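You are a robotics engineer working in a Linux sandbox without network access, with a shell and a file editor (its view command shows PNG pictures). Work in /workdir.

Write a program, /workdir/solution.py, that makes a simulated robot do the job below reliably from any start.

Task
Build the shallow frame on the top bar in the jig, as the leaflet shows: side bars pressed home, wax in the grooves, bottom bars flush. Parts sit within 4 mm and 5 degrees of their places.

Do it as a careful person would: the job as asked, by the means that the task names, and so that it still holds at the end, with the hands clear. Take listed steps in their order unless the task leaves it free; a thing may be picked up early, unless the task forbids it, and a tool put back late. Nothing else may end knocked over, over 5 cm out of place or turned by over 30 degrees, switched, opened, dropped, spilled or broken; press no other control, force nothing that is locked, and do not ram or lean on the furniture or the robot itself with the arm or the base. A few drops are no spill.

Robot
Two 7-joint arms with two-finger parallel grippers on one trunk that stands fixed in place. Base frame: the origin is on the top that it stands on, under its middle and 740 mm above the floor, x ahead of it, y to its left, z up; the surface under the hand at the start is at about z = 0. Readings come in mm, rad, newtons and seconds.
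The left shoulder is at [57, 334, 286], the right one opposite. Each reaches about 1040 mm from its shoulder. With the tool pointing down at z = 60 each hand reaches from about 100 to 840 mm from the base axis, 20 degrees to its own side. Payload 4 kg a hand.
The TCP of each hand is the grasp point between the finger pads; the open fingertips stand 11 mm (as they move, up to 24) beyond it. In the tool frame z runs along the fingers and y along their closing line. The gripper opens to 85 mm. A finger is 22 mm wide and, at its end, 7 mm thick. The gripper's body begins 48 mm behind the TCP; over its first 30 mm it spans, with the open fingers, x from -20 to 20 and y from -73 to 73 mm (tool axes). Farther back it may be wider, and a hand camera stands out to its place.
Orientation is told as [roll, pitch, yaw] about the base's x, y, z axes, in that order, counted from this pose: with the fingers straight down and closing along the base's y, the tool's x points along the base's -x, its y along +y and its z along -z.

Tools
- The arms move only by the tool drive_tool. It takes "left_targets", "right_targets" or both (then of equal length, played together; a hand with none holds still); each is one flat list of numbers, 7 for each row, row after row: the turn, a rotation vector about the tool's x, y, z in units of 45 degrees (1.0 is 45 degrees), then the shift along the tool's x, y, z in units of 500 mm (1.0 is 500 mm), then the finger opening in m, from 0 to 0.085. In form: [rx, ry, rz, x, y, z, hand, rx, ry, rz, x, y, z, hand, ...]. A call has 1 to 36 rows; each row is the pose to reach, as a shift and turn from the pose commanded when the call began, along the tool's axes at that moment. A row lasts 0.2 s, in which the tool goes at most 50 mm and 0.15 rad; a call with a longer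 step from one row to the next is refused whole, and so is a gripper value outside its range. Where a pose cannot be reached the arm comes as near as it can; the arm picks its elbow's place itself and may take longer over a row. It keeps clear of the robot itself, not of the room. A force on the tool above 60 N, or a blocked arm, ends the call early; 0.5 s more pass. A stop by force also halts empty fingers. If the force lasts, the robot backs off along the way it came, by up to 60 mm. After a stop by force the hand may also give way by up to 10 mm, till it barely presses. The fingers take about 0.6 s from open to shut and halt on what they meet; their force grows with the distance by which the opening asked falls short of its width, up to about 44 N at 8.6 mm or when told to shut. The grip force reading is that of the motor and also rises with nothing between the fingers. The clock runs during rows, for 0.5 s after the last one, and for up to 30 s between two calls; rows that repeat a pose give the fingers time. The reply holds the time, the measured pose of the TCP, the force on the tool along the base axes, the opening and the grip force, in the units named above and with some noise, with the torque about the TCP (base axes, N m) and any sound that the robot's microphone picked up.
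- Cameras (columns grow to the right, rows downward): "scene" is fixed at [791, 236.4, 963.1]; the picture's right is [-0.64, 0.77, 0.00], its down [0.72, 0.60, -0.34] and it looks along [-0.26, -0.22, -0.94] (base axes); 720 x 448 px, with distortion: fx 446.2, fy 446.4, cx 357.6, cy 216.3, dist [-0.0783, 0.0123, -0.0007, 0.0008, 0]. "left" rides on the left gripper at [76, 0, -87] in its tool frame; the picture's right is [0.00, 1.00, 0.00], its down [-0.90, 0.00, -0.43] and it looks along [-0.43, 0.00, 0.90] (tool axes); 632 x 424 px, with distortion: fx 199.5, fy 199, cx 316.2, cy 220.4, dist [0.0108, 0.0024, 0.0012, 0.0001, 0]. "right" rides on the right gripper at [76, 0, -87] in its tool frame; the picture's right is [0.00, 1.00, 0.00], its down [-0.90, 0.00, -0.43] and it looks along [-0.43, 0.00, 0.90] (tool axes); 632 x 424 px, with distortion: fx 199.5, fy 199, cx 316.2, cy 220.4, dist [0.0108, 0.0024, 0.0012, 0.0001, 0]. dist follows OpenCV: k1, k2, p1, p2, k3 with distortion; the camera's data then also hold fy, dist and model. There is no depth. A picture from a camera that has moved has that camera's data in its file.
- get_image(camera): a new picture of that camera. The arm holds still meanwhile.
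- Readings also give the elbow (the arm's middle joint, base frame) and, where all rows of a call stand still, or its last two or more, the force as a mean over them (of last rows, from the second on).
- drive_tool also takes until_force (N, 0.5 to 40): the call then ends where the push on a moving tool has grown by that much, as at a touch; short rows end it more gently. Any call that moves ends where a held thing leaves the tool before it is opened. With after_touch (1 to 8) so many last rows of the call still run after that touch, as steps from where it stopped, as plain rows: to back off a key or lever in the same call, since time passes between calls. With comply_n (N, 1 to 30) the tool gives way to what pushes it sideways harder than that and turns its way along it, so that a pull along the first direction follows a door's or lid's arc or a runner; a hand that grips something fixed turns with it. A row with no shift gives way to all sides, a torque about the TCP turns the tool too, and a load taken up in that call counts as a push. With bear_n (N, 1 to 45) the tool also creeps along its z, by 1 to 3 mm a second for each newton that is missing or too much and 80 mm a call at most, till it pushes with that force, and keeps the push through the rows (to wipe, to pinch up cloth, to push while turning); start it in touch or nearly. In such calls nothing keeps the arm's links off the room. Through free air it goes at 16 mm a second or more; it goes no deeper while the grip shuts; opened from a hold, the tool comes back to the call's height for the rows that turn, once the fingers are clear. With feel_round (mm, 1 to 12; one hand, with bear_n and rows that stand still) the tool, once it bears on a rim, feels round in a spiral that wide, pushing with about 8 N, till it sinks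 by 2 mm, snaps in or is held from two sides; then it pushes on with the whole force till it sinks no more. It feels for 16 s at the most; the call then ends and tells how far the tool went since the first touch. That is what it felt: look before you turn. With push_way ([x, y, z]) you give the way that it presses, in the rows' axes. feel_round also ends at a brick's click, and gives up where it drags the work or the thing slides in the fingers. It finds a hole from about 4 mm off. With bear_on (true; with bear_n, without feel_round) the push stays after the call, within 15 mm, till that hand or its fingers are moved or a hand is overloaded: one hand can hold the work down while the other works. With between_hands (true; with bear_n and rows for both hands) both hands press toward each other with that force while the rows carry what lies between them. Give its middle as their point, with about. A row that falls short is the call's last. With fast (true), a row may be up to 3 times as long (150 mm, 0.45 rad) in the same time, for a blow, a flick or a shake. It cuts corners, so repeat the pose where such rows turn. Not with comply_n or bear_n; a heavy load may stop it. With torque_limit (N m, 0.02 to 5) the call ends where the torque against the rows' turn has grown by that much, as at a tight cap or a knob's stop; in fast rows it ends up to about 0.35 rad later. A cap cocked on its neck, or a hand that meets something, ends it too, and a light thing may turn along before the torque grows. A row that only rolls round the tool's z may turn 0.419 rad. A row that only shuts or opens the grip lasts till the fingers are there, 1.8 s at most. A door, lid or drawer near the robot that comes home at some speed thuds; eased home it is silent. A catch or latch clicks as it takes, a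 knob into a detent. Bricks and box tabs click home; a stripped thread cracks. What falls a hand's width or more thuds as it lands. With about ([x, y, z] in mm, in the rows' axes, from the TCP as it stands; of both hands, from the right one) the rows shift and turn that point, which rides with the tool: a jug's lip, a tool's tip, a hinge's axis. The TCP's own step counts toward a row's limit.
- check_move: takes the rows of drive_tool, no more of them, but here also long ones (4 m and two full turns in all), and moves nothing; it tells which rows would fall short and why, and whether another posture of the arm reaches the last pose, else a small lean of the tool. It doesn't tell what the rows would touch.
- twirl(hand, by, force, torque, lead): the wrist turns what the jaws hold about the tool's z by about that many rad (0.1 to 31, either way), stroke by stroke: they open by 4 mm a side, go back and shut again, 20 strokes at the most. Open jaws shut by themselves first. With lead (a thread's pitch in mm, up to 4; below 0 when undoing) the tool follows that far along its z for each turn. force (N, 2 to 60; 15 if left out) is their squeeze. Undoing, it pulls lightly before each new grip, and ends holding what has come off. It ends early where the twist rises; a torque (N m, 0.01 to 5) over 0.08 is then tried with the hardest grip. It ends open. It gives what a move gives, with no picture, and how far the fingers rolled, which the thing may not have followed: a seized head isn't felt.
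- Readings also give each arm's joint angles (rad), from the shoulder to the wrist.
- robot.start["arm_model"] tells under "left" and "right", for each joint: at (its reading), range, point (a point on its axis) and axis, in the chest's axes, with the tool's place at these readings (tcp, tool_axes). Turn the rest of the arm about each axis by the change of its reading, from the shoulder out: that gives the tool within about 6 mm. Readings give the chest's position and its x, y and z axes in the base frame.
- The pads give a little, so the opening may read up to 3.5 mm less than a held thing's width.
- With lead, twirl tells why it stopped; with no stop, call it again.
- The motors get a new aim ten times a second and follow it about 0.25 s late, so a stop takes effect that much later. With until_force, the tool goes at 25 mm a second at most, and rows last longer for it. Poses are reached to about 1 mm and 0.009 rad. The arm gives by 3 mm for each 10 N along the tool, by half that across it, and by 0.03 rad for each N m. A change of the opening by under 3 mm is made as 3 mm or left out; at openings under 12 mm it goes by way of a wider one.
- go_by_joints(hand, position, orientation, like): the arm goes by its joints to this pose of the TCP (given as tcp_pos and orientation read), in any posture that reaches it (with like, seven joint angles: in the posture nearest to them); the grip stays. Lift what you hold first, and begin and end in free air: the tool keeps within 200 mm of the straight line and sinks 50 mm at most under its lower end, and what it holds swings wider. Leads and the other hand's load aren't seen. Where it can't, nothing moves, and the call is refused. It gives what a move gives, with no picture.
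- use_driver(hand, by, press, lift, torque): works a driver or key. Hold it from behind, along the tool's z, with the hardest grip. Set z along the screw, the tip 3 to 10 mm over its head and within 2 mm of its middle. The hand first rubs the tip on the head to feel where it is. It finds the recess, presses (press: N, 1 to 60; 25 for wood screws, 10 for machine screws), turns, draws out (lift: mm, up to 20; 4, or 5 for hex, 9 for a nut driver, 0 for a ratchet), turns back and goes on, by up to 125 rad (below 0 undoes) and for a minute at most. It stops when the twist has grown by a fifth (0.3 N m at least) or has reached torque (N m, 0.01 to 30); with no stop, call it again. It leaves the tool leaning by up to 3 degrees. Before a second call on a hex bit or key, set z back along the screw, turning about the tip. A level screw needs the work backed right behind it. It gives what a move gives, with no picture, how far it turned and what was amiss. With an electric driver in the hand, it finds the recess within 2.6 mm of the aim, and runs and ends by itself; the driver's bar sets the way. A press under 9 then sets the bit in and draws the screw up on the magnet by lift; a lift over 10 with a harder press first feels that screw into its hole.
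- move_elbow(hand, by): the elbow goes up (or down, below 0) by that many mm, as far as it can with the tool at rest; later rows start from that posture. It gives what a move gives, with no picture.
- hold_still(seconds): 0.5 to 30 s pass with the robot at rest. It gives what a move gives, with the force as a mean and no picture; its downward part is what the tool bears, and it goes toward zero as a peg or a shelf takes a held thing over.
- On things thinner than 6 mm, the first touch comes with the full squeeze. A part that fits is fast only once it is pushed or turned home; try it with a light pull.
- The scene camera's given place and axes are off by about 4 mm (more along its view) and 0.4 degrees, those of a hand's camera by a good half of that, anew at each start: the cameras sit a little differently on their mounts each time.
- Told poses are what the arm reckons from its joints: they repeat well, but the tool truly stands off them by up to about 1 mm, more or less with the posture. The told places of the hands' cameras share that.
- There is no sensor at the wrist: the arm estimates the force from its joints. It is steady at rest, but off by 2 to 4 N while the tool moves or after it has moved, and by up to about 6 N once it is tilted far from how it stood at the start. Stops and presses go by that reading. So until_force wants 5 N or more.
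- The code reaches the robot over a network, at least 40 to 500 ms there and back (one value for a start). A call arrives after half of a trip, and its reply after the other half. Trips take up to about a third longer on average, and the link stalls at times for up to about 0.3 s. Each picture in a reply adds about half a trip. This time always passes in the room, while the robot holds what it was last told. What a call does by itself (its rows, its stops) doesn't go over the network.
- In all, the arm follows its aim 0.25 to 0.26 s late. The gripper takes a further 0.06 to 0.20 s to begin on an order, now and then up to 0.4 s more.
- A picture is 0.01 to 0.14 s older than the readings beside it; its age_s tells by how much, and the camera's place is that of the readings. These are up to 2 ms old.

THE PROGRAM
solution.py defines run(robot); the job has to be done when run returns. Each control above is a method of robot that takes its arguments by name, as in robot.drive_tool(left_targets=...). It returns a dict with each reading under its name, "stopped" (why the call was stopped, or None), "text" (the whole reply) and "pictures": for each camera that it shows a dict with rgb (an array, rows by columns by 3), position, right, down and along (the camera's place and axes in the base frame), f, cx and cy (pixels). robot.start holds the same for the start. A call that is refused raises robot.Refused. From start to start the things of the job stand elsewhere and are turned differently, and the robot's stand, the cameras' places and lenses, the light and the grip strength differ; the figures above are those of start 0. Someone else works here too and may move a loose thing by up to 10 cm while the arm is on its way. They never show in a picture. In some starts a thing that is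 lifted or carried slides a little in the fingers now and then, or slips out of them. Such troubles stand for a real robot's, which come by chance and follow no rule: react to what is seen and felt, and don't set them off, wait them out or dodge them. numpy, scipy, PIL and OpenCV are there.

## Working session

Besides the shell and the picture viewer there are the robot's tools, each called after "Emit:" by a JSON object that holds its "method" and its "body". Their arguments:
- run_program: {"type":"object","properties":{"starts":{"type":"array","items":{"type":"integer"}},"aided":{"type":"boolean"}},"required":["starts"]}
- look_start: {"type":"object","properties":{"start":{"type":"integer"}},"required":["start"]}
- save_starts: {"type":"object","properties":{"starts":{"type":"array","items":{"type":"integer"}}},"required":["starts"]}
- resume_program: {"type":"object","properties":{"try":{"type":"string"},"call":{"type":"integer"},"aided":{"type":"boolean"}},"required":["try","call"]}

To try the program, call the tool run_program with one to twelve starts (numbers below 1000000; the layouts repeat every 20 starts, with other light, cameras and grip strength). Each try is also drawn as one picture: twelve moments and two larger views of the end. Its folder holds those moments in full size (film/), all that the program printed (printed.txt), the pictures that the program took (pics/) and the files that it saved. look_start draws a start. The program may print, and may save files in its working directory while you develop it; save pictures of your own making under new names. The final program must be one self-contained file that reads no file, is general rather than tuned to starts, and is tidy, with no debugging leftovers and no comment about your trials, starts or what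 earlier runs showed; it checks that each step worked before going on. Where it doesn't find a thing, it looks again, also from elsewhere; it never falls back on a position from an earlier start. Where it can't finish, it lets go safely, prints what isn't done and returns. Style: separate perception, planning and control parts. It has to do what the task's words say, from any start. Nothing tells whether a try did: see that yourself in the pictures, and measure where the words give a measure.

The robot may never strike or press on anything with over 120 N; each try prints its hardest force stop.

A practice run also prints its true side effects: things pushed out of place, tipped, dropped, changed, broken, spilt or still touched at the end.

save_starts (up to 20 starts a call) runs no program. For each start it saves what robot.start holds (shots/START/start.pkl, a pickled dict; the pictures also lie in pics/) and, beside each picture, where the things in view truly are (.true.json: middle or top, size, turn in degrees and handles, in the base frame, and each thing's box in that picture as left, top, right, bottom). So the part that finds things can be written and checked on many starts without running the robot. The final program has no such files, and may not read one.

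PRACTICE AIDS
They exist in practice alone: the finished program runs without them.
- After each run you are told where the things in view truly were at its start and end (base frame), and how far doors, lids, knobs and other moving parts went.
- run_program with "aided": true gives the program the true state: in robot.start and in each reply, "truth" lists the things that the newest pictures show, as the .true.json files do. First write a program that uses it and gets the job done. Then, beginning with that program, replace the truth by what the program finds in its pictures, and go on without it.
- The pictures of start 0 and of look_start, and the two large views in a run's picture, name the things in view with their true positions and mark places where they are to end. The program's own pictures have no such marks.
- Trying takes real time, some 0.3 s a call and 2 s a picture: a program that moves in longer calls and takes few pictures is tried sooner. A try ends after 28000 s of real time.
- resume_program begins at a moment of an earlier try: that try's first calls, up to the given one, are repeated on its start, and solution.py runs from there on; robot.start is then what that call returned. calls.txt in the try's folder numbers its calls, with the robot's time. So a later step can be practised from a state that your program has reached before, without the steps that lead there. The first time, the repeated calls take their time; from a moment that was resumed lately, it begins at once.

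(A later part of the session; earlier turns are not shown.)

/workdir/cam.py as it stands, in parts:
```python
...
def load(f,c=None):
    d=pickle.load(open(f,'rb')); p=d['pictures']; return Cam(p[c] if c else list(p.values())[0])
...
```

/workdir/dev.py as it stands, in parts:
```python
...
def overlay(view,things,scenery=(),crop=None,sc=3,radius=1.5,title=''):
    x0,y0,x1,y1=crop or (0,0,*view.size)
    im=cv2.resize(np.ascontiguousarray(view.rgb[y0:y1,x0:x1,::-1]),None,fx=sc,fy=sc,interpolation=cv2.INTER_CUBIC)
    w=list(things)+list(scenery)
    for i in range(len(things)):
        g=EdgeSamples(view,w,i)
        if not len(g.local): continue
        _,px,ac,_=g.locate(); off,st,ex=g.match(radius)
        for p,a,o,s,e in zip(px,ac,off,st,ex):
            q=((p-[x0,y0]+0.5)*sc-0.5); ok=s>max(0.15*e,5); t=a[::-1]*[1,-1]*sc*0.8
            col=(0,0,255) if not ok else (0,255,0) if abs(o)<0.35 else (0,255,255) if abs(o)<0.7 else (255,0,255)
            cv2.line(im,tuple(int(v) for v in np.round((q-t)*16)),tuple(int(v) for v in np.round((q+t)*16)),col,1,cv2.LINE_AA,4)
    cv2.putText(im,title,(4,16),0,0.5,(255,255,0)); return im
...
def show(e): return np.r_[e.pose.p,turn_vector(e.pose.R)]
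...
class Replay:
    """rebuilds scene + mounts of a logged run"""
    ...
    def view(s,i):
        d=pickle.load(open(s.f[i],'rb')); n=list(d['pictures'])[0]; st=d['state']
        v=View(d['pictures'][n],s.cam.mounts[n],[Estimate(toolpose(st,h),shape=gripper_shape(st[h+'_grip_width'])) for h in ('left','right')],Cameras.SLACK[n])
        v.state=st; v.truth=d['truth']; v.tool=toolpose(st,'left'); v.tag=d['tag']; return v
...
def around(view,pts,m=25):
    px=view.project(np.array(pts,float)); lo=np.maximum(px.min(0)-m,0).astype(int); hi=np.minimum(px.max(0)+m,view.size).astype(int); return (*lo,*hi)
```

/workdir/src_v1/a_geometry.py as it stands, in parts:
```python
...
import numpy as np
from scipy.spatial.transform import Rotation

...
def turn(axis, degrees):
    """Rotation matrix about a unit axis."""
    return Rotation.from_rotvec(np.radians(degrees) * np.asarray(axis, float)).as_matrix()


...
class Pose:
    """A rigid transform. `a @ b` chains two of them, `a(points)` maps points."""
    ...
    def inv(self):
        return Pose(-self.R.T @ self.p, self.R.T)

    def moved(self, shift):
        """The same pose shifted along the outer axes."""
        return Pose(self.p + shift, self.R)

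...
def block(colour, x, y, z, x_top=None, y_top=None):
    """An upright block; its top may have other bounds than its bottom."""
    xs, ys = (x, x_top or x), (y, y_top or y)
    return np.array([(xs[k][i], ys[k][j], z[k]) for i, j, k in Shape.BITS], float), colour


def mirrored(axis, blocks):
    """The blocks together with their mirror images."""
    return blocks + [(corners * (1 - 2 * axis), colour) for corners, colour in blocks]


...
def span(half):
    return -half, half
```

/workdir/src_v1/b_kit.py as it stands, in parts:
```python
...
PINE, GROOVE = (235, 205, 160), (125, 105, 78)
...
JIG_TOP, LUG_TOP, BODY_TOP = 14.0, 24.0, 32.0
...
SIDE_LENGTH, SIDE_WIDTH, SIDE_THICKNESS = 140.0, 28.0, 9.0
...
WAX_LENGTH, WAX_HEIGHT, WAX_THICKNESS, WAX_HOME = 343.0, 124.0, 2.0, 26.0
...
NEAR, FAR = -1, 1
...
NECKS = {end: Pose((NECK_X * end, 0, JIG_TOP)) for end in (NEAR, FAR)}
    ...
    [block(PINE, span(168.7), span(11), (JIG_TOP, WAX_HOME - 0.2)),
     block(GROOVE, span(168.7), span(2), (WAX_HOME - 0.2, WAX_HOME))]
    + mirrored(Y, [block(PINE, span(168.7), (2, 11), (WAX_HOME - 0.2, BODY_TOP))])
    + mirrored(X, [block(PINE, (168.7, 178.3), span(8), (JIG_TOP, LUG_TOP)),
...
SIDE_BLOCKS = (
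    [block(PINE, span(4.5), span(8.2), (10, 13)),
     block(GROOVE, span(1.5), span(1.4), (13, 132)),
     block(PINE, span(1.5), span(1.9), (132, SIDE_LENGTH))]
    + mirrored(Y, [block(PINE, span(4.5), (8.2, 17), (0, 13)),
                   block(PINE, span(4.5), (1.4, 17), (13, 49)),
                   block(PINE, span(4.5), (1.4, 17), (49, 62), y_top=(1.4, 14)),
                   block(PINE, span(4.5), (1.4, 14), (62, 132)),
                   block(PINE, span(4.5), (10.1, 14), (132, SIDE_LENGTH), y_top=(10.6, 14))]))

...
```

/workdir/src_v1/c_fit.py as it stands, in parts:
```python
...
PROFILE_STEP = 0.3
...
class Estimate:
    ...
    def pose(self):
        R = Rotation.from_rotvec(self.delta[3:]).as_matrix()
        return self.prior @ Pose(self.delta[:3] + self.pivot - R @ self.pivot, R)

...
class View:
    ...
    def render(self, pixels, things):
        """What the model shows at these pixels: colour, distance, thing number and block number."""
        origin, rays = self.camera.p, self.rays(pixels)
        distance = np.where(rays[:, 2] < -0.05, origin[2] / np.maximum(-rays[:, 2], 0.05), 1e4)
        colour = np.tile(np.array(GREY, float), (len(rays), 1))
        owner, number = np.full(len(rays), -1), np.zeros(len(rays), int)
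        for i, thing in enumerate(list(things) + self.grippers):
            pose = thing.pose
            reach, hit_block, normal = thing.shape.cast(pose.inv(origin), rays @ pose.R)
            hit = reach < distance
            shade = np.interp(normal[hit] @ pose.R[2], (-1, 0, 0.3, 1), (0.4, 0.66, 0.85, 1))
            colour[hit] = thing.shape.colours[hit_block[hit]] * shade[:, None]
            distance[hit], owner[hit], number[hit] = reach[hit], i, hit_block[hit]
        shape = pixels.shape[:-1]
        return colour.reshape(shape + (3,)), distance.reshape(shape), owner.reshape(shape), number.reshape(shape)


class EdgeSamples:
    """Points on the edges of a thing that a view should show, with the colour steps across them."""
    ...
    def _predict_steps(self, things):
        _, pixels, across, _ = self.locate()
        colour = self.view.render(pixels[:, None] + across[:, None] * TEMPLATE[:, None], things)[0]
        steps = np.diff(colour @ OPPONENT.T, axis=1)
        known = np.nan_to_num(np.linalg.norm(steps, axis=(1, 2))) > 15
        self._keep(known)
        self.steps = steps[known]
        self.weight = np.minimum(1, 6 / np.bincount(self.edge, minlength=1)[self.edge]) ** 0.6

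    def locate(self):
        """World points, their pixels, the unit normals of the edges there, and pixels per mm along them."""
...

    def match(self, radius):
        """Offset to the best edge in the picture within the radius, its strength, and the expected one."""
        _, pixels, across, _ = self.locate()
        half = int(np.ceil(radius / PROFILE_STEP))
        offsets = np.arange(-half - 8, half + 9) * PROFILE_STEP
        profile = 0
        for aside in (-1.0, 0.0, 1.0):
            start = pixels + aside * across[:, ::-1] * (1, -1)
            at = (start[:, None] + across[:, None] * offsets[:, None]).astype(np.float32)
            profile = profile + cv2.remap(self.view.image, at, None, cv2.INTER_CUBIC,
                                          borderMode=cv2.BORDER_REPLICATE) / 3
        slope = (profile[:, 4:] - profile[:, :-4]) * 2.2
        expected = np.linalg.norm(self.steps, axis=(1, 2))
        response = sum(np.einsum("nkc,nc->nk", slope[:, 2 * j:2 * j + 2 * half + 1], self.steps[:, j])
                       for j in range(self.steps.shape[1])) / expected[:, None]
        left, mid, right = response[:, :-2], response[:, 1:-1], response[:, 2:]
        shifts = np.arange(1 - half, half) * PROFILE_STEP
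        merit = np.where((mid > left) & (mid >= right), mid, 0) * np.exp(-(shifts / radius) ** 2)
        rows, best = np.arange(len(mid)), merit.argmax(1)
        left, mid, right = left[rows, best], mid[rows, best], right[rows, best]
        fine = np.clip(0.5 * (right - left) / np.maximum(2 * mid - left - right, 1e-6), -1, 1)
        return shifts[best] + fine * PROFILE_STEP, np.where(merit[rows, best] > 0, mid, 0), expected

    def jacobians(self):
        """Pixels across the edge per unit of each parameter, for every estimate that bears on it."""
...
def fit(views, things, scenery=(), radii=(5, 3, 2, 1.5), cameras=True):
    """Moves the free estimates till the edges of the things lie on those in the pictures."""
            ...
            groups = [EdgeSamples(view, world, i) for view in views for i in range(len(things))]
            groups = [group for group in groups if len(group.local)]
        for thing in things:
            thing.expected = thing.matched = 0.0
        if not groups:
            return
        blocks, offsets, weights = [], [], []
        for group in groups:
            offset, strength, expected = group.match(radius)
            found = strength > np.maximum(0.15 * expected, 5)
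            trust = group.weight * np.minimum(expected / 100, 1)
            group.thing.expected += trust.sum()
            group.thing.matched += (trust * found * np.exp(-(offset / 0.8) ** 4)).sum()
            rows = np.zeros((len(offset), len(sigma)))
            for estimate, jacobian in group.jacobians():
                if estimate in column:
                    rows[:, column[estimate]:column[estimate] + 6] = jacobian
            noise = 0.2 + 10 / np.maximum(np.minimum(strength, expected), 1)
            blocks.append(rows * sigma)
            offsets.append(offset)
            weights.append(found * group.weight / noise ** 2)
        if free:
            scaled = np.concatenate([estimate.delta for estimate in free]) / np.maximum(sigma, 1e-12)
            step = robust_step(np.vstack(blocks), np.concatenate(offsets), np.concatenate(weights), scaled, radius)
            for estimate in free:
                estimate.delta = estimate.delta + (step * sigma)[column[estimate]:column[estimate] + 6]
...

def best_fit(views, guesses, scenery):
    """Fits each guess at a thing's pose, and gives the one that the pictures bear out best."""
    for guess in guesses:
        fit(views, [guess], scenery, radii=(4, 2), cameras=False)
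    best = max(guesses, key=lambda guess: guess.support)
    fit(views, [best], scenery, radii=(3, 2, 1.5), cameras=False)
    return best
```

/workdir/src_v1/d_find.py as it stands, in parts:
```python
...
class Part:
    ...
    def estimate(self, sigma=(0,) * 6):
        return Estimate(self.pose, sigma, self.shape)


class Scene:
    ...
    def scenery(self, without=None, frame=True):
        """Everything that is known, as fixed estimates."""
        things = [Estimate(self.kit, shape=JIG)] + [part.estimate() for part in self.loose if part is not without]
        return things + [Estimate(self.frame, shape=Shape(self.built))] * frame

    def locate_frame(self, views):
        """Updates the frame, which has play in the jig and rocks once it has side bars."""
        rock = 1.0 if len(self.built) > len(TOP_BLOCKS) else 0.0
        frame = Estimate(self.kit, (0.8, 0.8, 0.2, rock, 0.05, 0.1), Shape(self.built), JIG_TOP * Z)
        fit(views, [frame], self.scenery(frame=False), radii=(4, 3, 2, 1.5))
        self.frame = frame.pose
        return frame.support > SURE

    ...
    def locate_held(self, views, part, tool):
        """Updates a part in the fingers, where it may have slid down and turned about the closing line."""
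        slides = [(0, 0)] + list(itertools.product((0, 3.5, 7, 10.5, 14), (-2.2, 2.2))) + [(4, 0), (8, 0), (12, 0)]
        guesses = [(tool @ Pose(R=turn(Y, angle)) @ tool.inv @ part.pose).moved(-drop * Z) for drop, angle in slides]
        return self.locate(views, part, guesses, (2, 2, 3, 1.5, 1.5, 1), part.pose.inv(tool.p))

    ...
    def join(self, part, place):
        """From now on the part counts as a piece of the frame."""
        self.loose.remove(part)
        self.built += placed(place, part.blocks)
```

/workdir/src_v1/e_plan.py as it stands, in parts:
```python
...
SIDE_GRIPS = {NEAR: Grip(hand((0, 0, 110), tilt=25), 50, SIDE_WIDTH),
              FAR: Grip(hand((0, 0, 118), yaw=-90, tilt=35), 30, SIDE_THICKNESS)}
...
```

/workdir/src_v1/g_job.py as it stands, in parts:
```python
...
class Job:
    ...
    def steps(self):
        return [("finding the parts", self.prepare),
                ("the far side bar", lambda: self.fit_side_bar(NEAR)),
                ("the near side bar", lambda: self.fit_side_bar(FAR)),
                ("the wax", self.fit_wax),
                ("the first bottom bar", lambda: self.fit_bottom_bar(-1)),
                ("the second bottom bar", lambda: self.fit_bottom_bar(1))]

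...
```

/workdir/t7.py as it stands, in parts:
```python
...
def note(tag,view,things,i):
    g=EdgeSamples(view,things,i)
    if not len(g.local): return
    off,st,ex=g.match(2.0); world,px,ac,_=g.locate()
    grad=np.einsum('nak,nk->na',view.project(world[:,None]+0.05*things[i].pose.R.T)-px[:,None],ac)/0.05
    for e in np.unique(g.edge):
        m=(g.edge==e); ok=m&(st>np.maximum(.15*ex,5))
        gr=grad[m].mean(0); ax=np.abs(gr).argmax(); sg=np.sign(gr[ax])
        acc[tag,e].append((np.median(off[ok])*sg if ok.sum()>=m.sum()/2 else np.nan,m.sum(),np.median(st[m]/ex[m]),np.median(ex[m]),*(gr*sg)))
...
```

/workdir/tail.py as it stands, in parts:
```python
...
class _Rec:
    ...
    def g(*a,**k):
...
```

```bash
cd /workdir && python - <<'EOF'
import re
def sub(f,a,b,n=1):
    s=open(f).read(); assert s.count(a)>=1,(f,a); open(f,'w').write(s.replace(a,b) if n==0 else s.replace(a,b,n))
f='src/b_kit.py'
sub(f,'''     block(GROOVE, span(168.7), span(2), (WAX_HOME - 0.2, WAX_HOME))]
    + mirrored(Y, [block(PINE, span(168.7), (2, 11), (WAX_HOME - 0.2, BODY_TOP))])''','''     block(GROOVE, span(168.7), span(2.6), (WAX_HOME - 0.2, WAX_HOME))]
    + mirrored(Y, [block(PINE, span(168.7), (2.6, 11), (WAX_HOME - 0.2, BODY_TOP))])''')
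sub(f,'''    [block(PINE, span(4.5), span(8.2), (10, 13)),
     block(GROOVE, span(1.5), span(1.4), (13, 132)),
     block(PINE, span(1.5), span(1.9), (132, SIDE_LENGTH))]
    + mirrored(Y, [block(PINE, span(4.5), (8.2, 17), (0, 13)),
                   block(PINE, span(4.5), (1.4, 17), (13, 49)),
                   block(PINE, span(4.5), (1.4, 17), (49, 62), y_top=(1.4, 14)),
                   block(PINE, span(4.5), (1.4, 14), (62, 132)),
                   block(PINE, span(4.5), (10.1, 14), (132, SIDE_LENGTH), y_top=(10.6, 14))]))''','''    [block(GROOVE, span(1.5), span(1.4), (10, 132)),
     block(PINE, span(1.5), span(1.9), (132, SIDE_LENGTH))]
    + mirrored(Y, [block(PINE, span(4.5), (8.5, 17), (0.6, 10), y_top=(8, 17)),
                   block(PINE, span(4.5), (1.4, 17), (10, 49)),
                   block(PINE, span(4.5), (1.4, 17), (49, 62), y_top=(1.4, 14)),
                   block(PINE, span(4.5), (1.4, 14), (62, 127)),
                   block(PINE, span(4.5), (1.4, 14), (127, 132), y_top=(2.6, 14)),
                   block(PINE, span(4.5), (10.1, 14), (132, SIDE_LENGTH), y_top=(10.7, 14))]))''')
f='src/c_fit.py'
sub(f,'(-1, 0, 0.3, 1), (0.4, 0.66, 0.85, 1))','(-1, 0, 0.3, 0.8), (0.4, 0.66, 0.69, 1))')
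sub(f,'''    def match(self, radius):
        """Offset to the best edge in the picture within the radius, its strength, and the expected one."""
        _, pixels''','''    def responses(self, radius):
        """How strongly the picture shows each point's colour steps, at every offset within the radius."""
        _, pixels''')
sub(f,'''        expected = np.linalg.norm(self.steps, axis=(1, 2))
        response = sum(np.einsum("nkc,nc->nk", slope[:, 2 * j:2 * j + 2 * half + 1], self.steps[:, j])
                       for j in range(self.steps.shape[1])) / expected[:, None]
        left, mid, right = response[:, :-2], response[:, 1:-1], response[:, 2:]
        shifts = np.arange(1 - half, half) * PROFILE_STEP
''','''        return sum(np.einsum("nkc,nc->nk", slope[:, 2 * j:2 * j + 2 * half + 1], self.steps[:, j])
                   for j in range(self.steps.shape[1])) / self.contrast[:, None]

    def match(self, radius):
        """Offset to the best edge in the picture within the radius, and its strength."""
        response = self.responses(radius)
        left, mid, right = response[:, :-2], response[:, 1:-1], response[:, 2:]
        shifts = (np.arange(mid.shape[1]) - mid.shape[1] // 2) * PROFILE_STEP
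''')
sub(f,'np.where(merit[rows, best] > 0, mid, 0), expected','np.where(merit[rows, best] > 0, mid, 0)')
sub(f,'''        self.weight = np.minimum(1, 6 / np.bincount(self.edge, minlength=1)[self.edge]) ** 0.6
''','''        self.contrast = np.linalg.norm(self.steps, axis=(1, 2))
        self.weight = np.minimum(1, 6 / np.bincount(self.edge, minlength=1)[self.edge]) ** 0.6
        self.trust = self.weight * np.minimum(self.contrast / 100, 1)
''')
sub(f,'''            offset, strength, expected = group.match(radius)
            found = strength > np.maximum(0.15 * expected, 5)
            trust = group.weight * np.minimum(expected / 100, 1)
            group.thing.expected += trust.sum()
            group.thing.matched += (trust * found * np.exp(-(offset / 0.8) ** 4)).sum()
''','''            offset, strength = group.match(radius)
            found = strength > np.maximum(0.15 * group.contrast, 5)
            group.thing.expected += group.trust.sum()
            group.thing.matched += (group.trust * found * np.exp(-(offset / 0.8) ** 4)).sum()
''')
sub(f,'np.minimum(strength, expected)','np.minimum(strength, group.contrast)')
s=open(f).read(); i=s.index('\n\n\ndef best_fit')
s=s[:i].rstrip()+'''


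def search(views, guess, scenery, reach=15):
    """Moves a guess, within its bounds, to where most of its edges meet edges in the pictures."""
    groups = [EdgeSamples(view, [guess, *scenery], 0) for view in views]
    groups = [group for group in groups if len(group.local)]
    if not groups:
        return
    table = np.vstack([np.tanh(np.maximum(group.responses(reach), 0) / (0.4 * group.contrast[:, None]))
                       * group.trust[:, None] for group in groups])
    rows = np.vstack([group.jacobians()[0][1] for group in groups]) * guess.sigma / PROFILE_STEP
    random = np.random.default_rng(0)
    leaders = np.zeros((30, 6))
    for spread, blur in ((1.2, 4), (0.5, 2.5), (0.25, 1), (0.12, 0.1)):
        states = np.vstack([leaders, np.repeat(leaders, 50, 0) + spread * random.normal(size=(50 * len(leaders), 6))])
        columns = np.clip(np.rint(states @ rows.T).astype(int) + table.shape[1] // 2, 0, table.shape[1] - 1)
        score = gaussian_filter1d(table, blur)[np.arange(len(table)), columns].sum(1) - 0.3 * (states ** 2).sum(1)
        leaders = states[np.argsort(-score)[:len(leaders)]]
    guess.delta = leaders[0] * guess.sigma


def best_fit(views, guesses, scenery):
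    """Fits each guess at a thing's pose, and gives the one that the pictures bear out best."""
    for guess in guesses:
        search(views, guess, scenery)
        fit(views, [guess], scenery, radii=(2, 1.5), cameras=False)
    best = max(guesses, key=lambda guess: guess.support)
    fit(views, [best], scenery, radii=(2, 1.5), cameras=False)
    return best
'''
open(f,'w').write(s)
sub('src/a_geometry.py','from scipy.spatial','from scipy.ndimage import gaussian_filter1d\nfrom scipy.spatial')
f='src/d_find.py'
sub(f,'''        slides = [(0, 0)] + list(itertools.product((0, 3.5, 7, 10.5, 14), (-2.2, 2.2))) + [(4, 0), (8, 0), (12, 0)]
        guesses = [(tool @ Pose(R=turn(Y, angle)) @ tool.inv @ part.pose).moved(-drop * Z) for drop, angle in slides]
        return self.locate(views, part, guesses, (2, 2, 3, 1.5, 1.5, 1), part.pose.inv(tool.p))''','''        guesses = [part.pose.moved(-drop * Z) for drop in (0, 4, 9, 15, 21, 27, 33)]
        swing = np.maximum(2 * abs(part.pose.R.T @ tool.R[:, 1]), 0.5)
        return self.locate(views, part, guesses, (1.5, 1.5, 3, *swing), part.pose.inv(tool.p))''')
sub('dev.py','off,st,ex=g.match(radius)','off,st=g.match(radius); ex=g.contrast')
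sub('t7.py','off,st,ex=g.match(2.0);','off,st=g.match(2.0); ex=g.contrast;')
EOF
time python t9.py 023 024
```

```text
023_start5 7 0 True err [-0.3   0.4  -0.01] tilt 1.3/0 rot [-0.5  -1.21  0.25] frame err [ 0.15 -0.35 -0.05] 0.7s
023_start5 13 1 True err [-0.63 -0.5   1.15] tilt 1.1/0 rot [ 1.1   0.21 -0.09] frame err [ 0.68  0.21 -0.18] 0.6s
024_start10 13 1 True err [ 0.12 -0.39  1.92] tilt 0.9/0 rot [1.05 0.1  0.12] frame err [-0.34  0.43 -0.16] 0.6s
024_start11 13 1 True err [0.41 0.36 8.27] tilt 2.7/2 rot [-1.06  1.54 -0.1 ] frame err [-0.13  0.11 -0.03] 0.6s
024_start11 15 1 True err [ 0.58 -3.89  0.22] tilt 0.8/3 rot [1.25 0.87 0.48] frame err [-0.27  0.09 -0.02] 0.6s
024_start12 13 1 True err [-0.69 -0.86  4.58] tilt 1.4/2 rot [ 1.63  0.1  -0.53] frame err [ 1.74  0.81 -0.08] 0.5s
024_start3 15 1 True err [-0.12 -0.28  2.31] tilt 0.2/2 rot [1.46 0.19 0.09] frame err [-1.3   0.04 -0.13] 0.6s
024_start4 13 1 True err [ 0.33 -0.03  1.13] tilt 1.0/0 rot [ 1.12  0.41 -0.18] frame err [-0.01  0.41 -0.04] 0.6s
024_start7 13 0 True err [ 0.28  0.01 -1.89] tilt 1.0/1 rot [ 0.19 -0.39 -0.08] frame err [-1.03 -0.22  0.03] 0.6s
024_start7 15 0 True err [ 0.34  0.11 -1.95] tilt 0.9/0 rot [ 0.07 -0.55  0.07] frame err [-0.91 -0.18 -0.01] 0.6s
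024_start8 7 0 True err [ 0.23 -0.12  0.77] tilt 1.7/3 rot [ 0.08 -1.69 -0.06] frame err [ 0.19  0.09 -0.06] 0.6s
024_start9 13 1 True err [-0.04 -0.56  1.67] tilt 1.5/0 rot [ 1.47  0.08 -0.05] frame err [-1.17  0.22 -0.05] 0.5s
0 16 median [-0.18  0.25 -0.01 -0.49 -0.1   0.02 -0.13 -0.63  0.04] sd [0.21 0.55 0.74 0.71 0.35 0.04 0.26 0.35 0.23]
1 14 median [ 0.23 -0.16  1.08 -0.2   0.16 -0.06  0.98  0.16 -0.07] sd [0.44 0.64 0.93 0.59 0.38 0.05 0.71 0.15 0.23]
2 12 median [ 0.22  0.45  0.09  0.22  0.23 -0.   -0.1   0.04 -0.06] sd [0.63 0.36 0.59 0.75 0.3  0.08 0.11 0.3  0.18]
real	1m9.501s
user	2m0.655s
sys	0m1.116s
```

```bash
cd /workdir && cat > t6.py <<'EOF'
from dev import *
ims=[]
for run in ('024_start9','024_start11'):
    R=Replay(run); s=R.scene
    s.join(s.side_bars[NEAR],NECKS[FAR]); i=13; vs=[R.view(i),R.view(i+1)]
    p=s.side_bars[FAR]; p.pose=vs[0].tool@SIDE_GRIPS[FAR].pose.inv; s.locate_frame(vs); s.locate_held(vs,p,vs[0].tool); print(show(p.estimate()))
    th=[p.estimate()]; sc=s.scenery(without=p)
    P=p.pose([[0,0,-30],[0,0,140]])
    ims+=[overlay(vs[0],th,sc,around(vs[0],P,30),4),overlay(vs[1],th,sc,around(vs[1],P,15),9)]
H=max(i.shape[0] for i in ims)
cv2.imwrite('v/a.png',np.hstack([cv2.copyMakeBorder(i,0,H-i.shape[0],0,0,0) for i in ims]))
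EOF
rm -f v/a.png; python t6.py
```

```text
[404.99  53.45  48.65   1.46  -0.16  -0.18]
[404.17  50.98  32.32  -2.04   1.72  -0.24]
```

View /workdir/v/a.png

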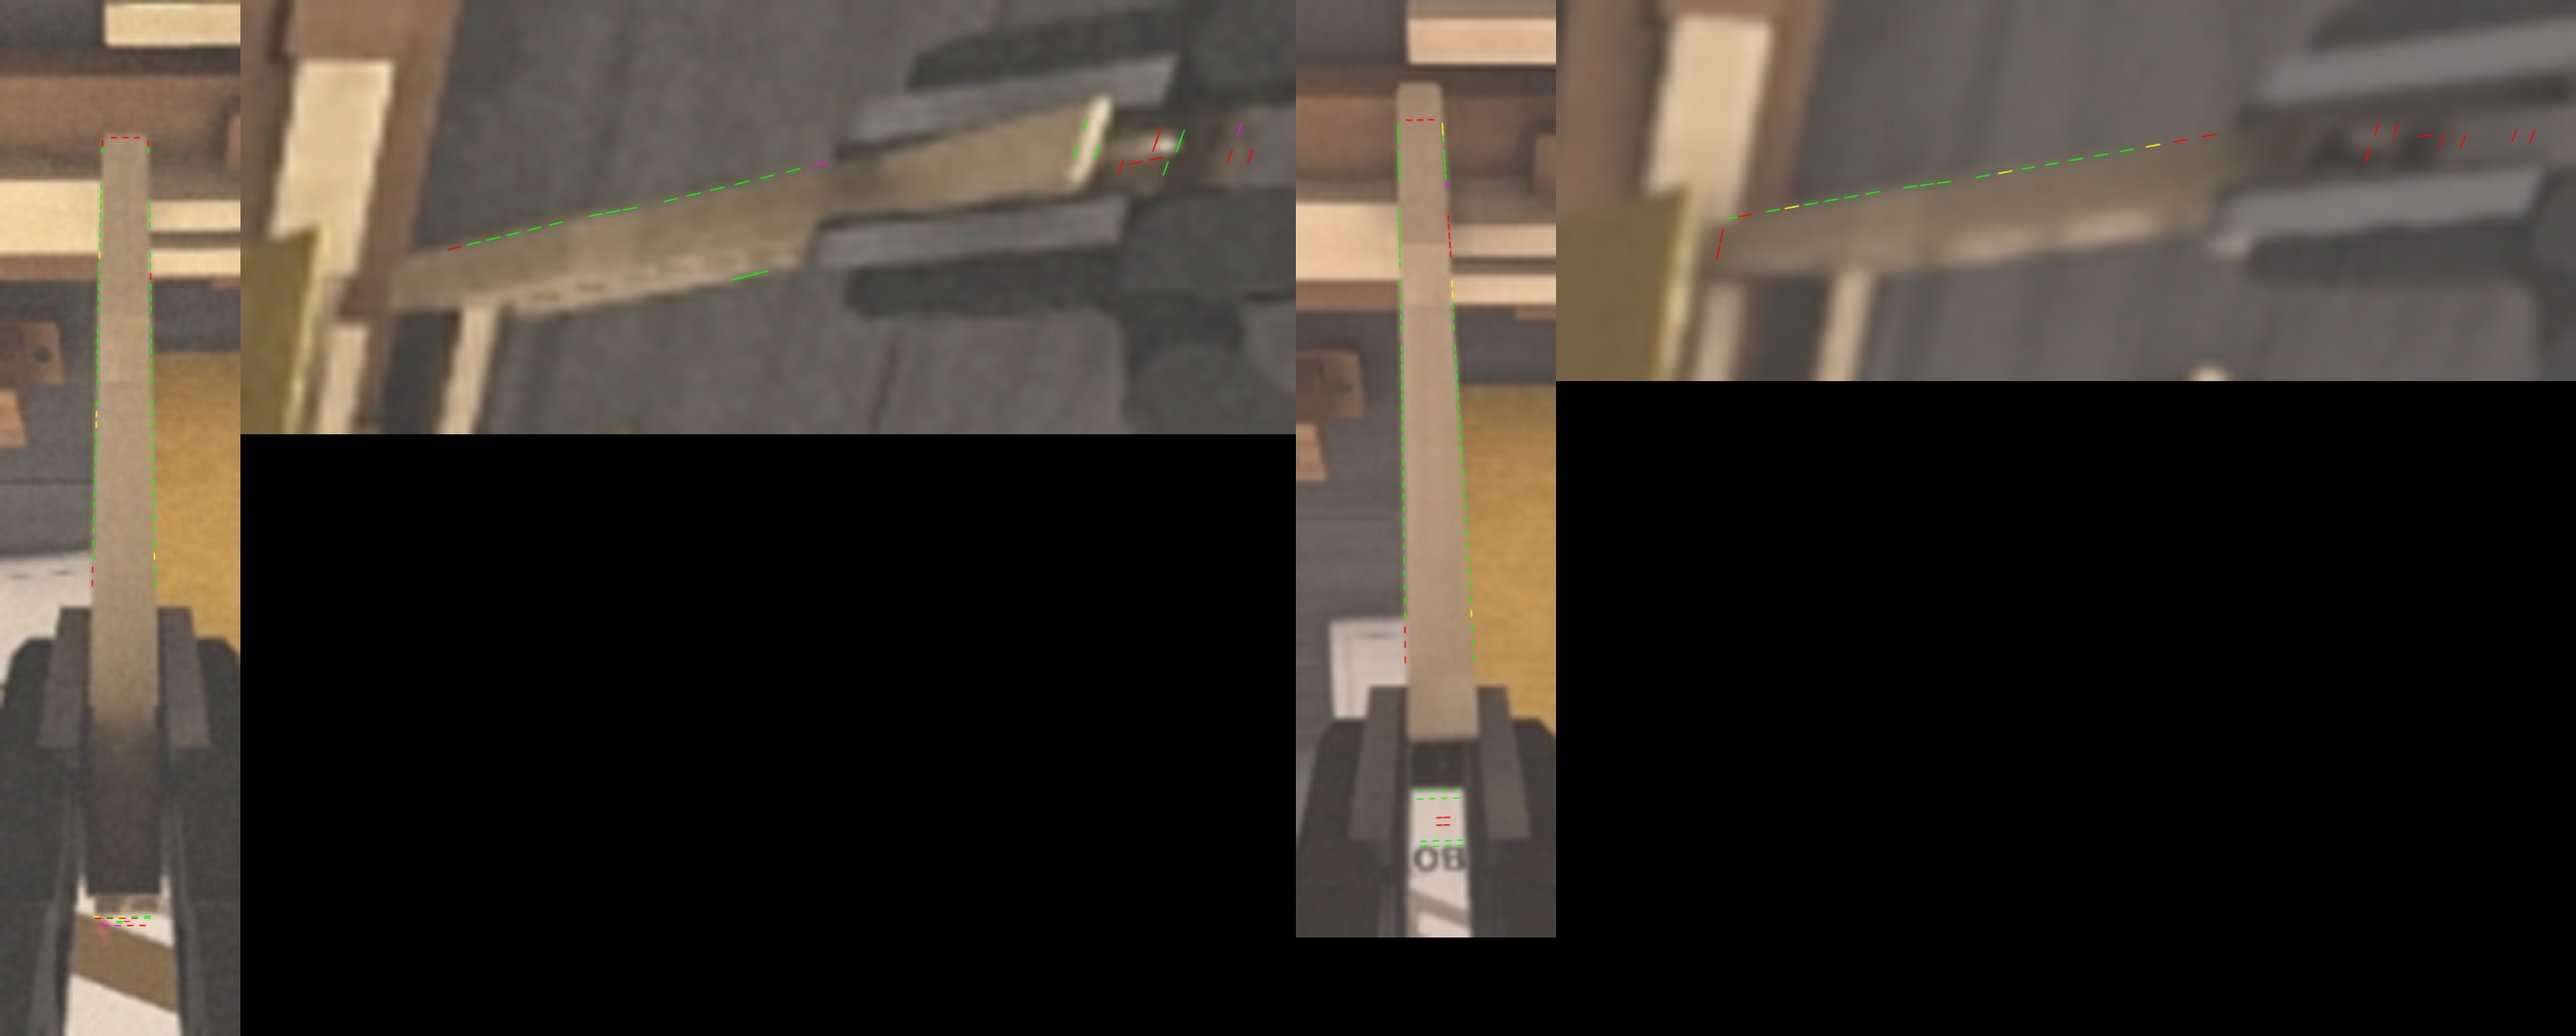

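```bash
cd /workdir && cat > t10.py <<'EOF'
import json,glob,numpy as np
for s in range(20):
    seen={}
    for f in glob.glob('shots/%d/pics/*.true.json'%s)+glob.glob('shots/%d/*.true.json'%s):
        d=json.load(open(f)); d=d if isinstance(d,list) else d.get('things',d)
        for t in d: seen[t['name']+('' if 'bar' not in t['name'] else str(t['centre']))]=t
    top=[t for t in seen.values() if 'top bar' in t['name']][0]; k=np.array(top['centre'][:2])
    print(s,k,[(t['name'][:9],(np.array(t['centre'][:2])-k).round().astype(int).tolist(),int(t['yaw']),[int(x) for x in t['size']]) for t in seen.values() if 'bar' not in t['name'] and 'wax' not in t['name']])
EOF
python t10.py; cat kin.py
```

```text
0 [580.  32.] [('leaflet', [-89, -269], 177, [420, 193, 265])]
1 [580.  32.] [('leaflet', [-59, -283], -163, [420, 193, 265])]
2 [580.  32.] [('leaflet', [124, -306], -160, [420, 193, 265])]
3 [580.  32.] [('leaflet', [31, -291], -172, [420, 193, 265])]
4 [580.  32.] [('leaflet', [-109, -300], -169, [420, 193, 265])]
5 [580.  32.] [('leaflet', [-122, -287], -179, [420, 193, 265])]
6 [580.  32.] [('leaflet', [57, -286], -166, [420, 193, 265])]
7 [580.  32.] [('leaflet', [102, -294], 178, [420, 193, 265])]
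8 [580.  32.] [('leaflet', [-81, -314], -175, [420, 193, 265])]
9 [580.  32.] [('leaflet', [-56, -294], -172, [420, 193, 265])]
10 [580.  32.] [('leaflet', [3, -297], 165, [420, 193, 265])]
11 [580.  32.] [('leaflet', [-10, -326], -174, [420, 193, 265])]
12 [480.  32.] [('leaflet', [-62, -295], 159, [420, 193, 265])]
13 [580.  32.] [('leaflet', [95, -236], 174, [420, 193, 265])]
14 [480.  32.] [('leaflet', [26, -288], 179, [420, 193, 265])]
15 [580.  32.] [('leaflet', [64, -309], 176, [420, 193, 265])]
16 [580.  32.] [('leaflet', [71, -358], 176, [420, 193, 265])]
17 [580.  32.] [('leaflet', [103, -284], -178, [420, 193, 265])]
18 [530.  32.] [('leaflet', [-55, -278], -162, [420, 193, 265])]
19 [580.  32.] [('leaflet', [72, -367], 177, [420, 193, 265])]
import numpy as np, pickle
from scipy.spatial.transform import Rotation as Rot
from lib0 import *
def rotm(a,t):
    K=np.array([[0,-a[2],a[1]],[a[2],0,-a[0]],[-a[1],a[0],0]])
    return np.eye(3)+np.sin(t)*K+(1-np.cos(t))*K@K
class Kin:
    def __init__(s,start,hand):
        m=start['arm_model'][hand]; c=np.array(start['chest position'])
        s.q0=np.array(m['at']); s.lim=np.array(m['range']); s.pt=np.array(m['point'])+c; s.ax=np.array(m['axis'],float)
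        s.ax/=np.linalg.norm(s.ax,axis=1)[:,None]
        s.tcp=np.array(m['tcp'])+c; s.R=np.array(m['tool_axes']).T
        s.R=Rot.from_matrix(s.R).as_matrix()
    def fk(s,q):
        R=np.eye(3); t=np.zeros(3); P=[];A=[]
        for i in range(7):
            p=R@s.pt[i]+t; a=R@s.ax[i]; P.append(p);A.append(a)
            Q=rotm(a,q[i]-s.q0[i]); R=Q@R; t=Q@(t-p)+p
        return R@s.tcp+t,R@s.R,np.array(P),np.array(A)
if __name__=='__main__':
    d=pickle.load(open('shots/0/start.pkl','rb'))
    np.set_printoptions(precision=2,suppress=True)
    for h in ['left','right']:
        k=Kin(d,h); p,R,P,A=k.fk(np.zeros(7)); print(p,R,P,A,sep='\n')

def ik(k,p,R,q,wq=None,it=200):
    q=np.array(q,float)
    for i in range(it):
        P,Rm,pts,A=k.fk(q)
        e=np.r_[p-P,300*Rot.from_matrix(R@Rm.T).as_rotvec()]
        if np.linalg.norm(e)<0.05: break
        J=np.vstack([np.cross(A,P-pts).T,300*A.T])
        dq=J.T@np.linalg.solve(J@J.T+100*np.eye(6),e); dq*=min(1,0.2/np.abs(dq).max())
        q=np.clip(q+dq,k.lim[:,0],k.lim[:,1])
    return q,np.linalg.norm(e),pts

def sweep(k,p,R,q0):
    out=[]
    lim=k.lim.copy(); k.lim=k.lim*0+np.array([-9,9])
    q,e,pts=ik(k,p,R,q0)
    for sgn in (1,-1):
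        qq=q.copy(); prev=None
        for i in range(60):
            P,Rm,pts,A=k.fk(qq); J=np.vstack([np.cross(A,P-pts).T,300*A.T]); n=np.linalg.svd(J)[2][-1]
            if prev is None: n*=sgn*np.sign(n[2])
            elif n@prev<0: n=-n
            prev=n; qq,e,pts=ik(k,p,R,qq+0.1*n); out.append((sgn*(i+1),qq.copy(),pts[3].copy(),e))
    k.lim=lim
    return sorted(out,key=lambda t:t[0])
```

```bash
cd /workdir && tail -22 runs/024_start1/log.txt | cut -c1-250; cat runs/024_start2/log.txt | cut -c1-300; tail -3 runs/024_start2/printed.txt; tail -5 runs/024_start1/calls.txt | cut -c1-300
```

```text
198#128 locate -> True bottom bar sup 0.98 centre [581.2 108.7  18. ] rel [ 0.8 77.1 18.1] [0.12, 0.0, -7.53] | [582.0, 109.0, 18.0] y172.0 t0 z[14.0, 22.0]
198#128 locate -> True bottom bar sup 0.98 centre [581.2 108.7  18. ] rel [ 0.8 77.1 18.1] [0.12, 0.0, -7.52] | [582.0, 109.0, 18.0] y172.0 t0 z[14.0, 22.0]
199#129     drive_tool [582.1, 109.5, 78.0] [ 0.1  0.2 -7.5] f [-0.5, -1.0, -1.5] m [-0.29, 0.13, -0.07] w 17.9  
203#130     drive_tool [581.2, 109.8, 40.3] [ 0.1  0.2 -7.5] f [0.6, -0.5, -0.3] m [-0.3, 0.27, -0.07] w 17.9  
204#131     drive_tool [581.2, 108.0, 40.4] [ 0.1  0.2 -7.6] f [0.4, 0.0, 0.0] m [-0.38, 0.27, -0.02] w 8.0  
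204#131 take -> True bottom bar w 8.0
204#131 take_bottom_bar ->  
206#132     drive_tool [581.1, 108.4, 65.4] [ 0.1  0.2 -7.5] f [1.1, -1.7, -2.1] m [0.0, 0.18, 0.08] w 8.0  [582.0, 109.0, 43.0] y172.0 t0 z[39.0, 47.0]
207#133 >> stopped in row 4 (left hand): the held thing left the tool; the commanded pose is now the measured one
207#133     drive_tool [581.2, 108.8, 184.7] [ 0.2 -0.1 -1.3] f [-0.1, 0.2, -1.0] m [-0.17, 0.12, 0.06] w 0.0 TOUCH [580.0, 26.0, 150.0] y180.0 t0 z[146.0, 154.0]
207#133 place_bottom_bar raised Slipped()
208#134     drive_tool [581.3, 108.6, 184.8] [ 0.2  0.  -1.3] f [-0.5, 0.2, -1.0] m [-0.17, 0.08, 0.08] w 17.9  
210#135     drive_tool [581.3, 108.8, 239.0] [ 0.2  0.  -1.3] f [0.0, -0.9, 0.3] m [0.02, 0.1, 0.12] w 17.9  
212#136     drive_tool [539.1, 31.8, 310.0] [ 0.2 -0.1  0.1] f [-0.9, 0.9, -1.8] m [-0.41, -0.05, 0.0] w 17.9  
212#138 locate_frame -> True [ 0.5 -0.1 -0. ] [-0.1, 0.02, -0.17]
212#138 locate -> True bottom bar sup 0.47 centre [580.   35.7 152.3] rel [ -0.1   3.8 152.3] [-0.25, -0.07, 0.15] | [580.0, 26.0, 150.0] y180.0 t0 z[146.0, 154.0]
216#139 >> left hand out of reach, approached as far as the arm can: row 4 (row 4: joint 4 at its end (1 is at the shoulder); short by 16.0 mm and 0.0 rad)
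216#139     drive_tool [673.6, 36.5, 258.0] [-0.1 -0.1 -0.1] f [-0.9, 1.1, -0.4] m [-0.43, 0.01, -0.13] w 23.9  
216#139 centre_end raised Failure('the left arm cannot reach [725.  37. 194.]')
216#139 settle_bottom_bar raised Failure('the left arm cannot reach [725.  37. 194.]')
217#140 >> left hand out of reach, approached as far as the arm can: row 1 (row 1: joint 4 at its end (1 is at the shoulder); short by 24.0 mm and 0.0 rad)
217#140     drive_tool [671.3, 37.7, 269.1] [-0.5 -0.4 -0.1] f [0.6, -1.3, 0.0] m [0.08, 0.17, 0.05] w 23.9  
1#1 >> right hand out of reach, approached as far as the arm can: row 1
1#1     move_elbow [427.0, 169.3, 314.4] [0. 0. 0.] f [0.0, 0.0, 0.0] m [0.0, -0.01, 0.0] w 85.1  
2#2     drive_tool [427.0, 169.3, 314.5] [0. 0. 0.] f [0.0, 0.0, 0.0] m [0.0, 0.0, 0.01] w 85.1  
4#3     drive_tool [427.0, 169.3, 370.0] [-0.1 -0.1  0. ] f [1.8, 0.8, -1.5] m [-0.08, 0.23, -0.09] w 85.1  
4#3 prepare raised Refused('it found no way there; nothing moved')
1#1 >> right hand out of reach, approached as far as the arm can: row 1
Not done: finding the parts, the far side bar, the near side bar, the wax, the first bottom bar, the second bottom bar (it found no way there; nothing moved).
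136 211.8 s drive_tool
137 212.2 s get_image
138 212.7 s get_image
139 215.5 s drive_tool
140 217.3 s drive_tool
```

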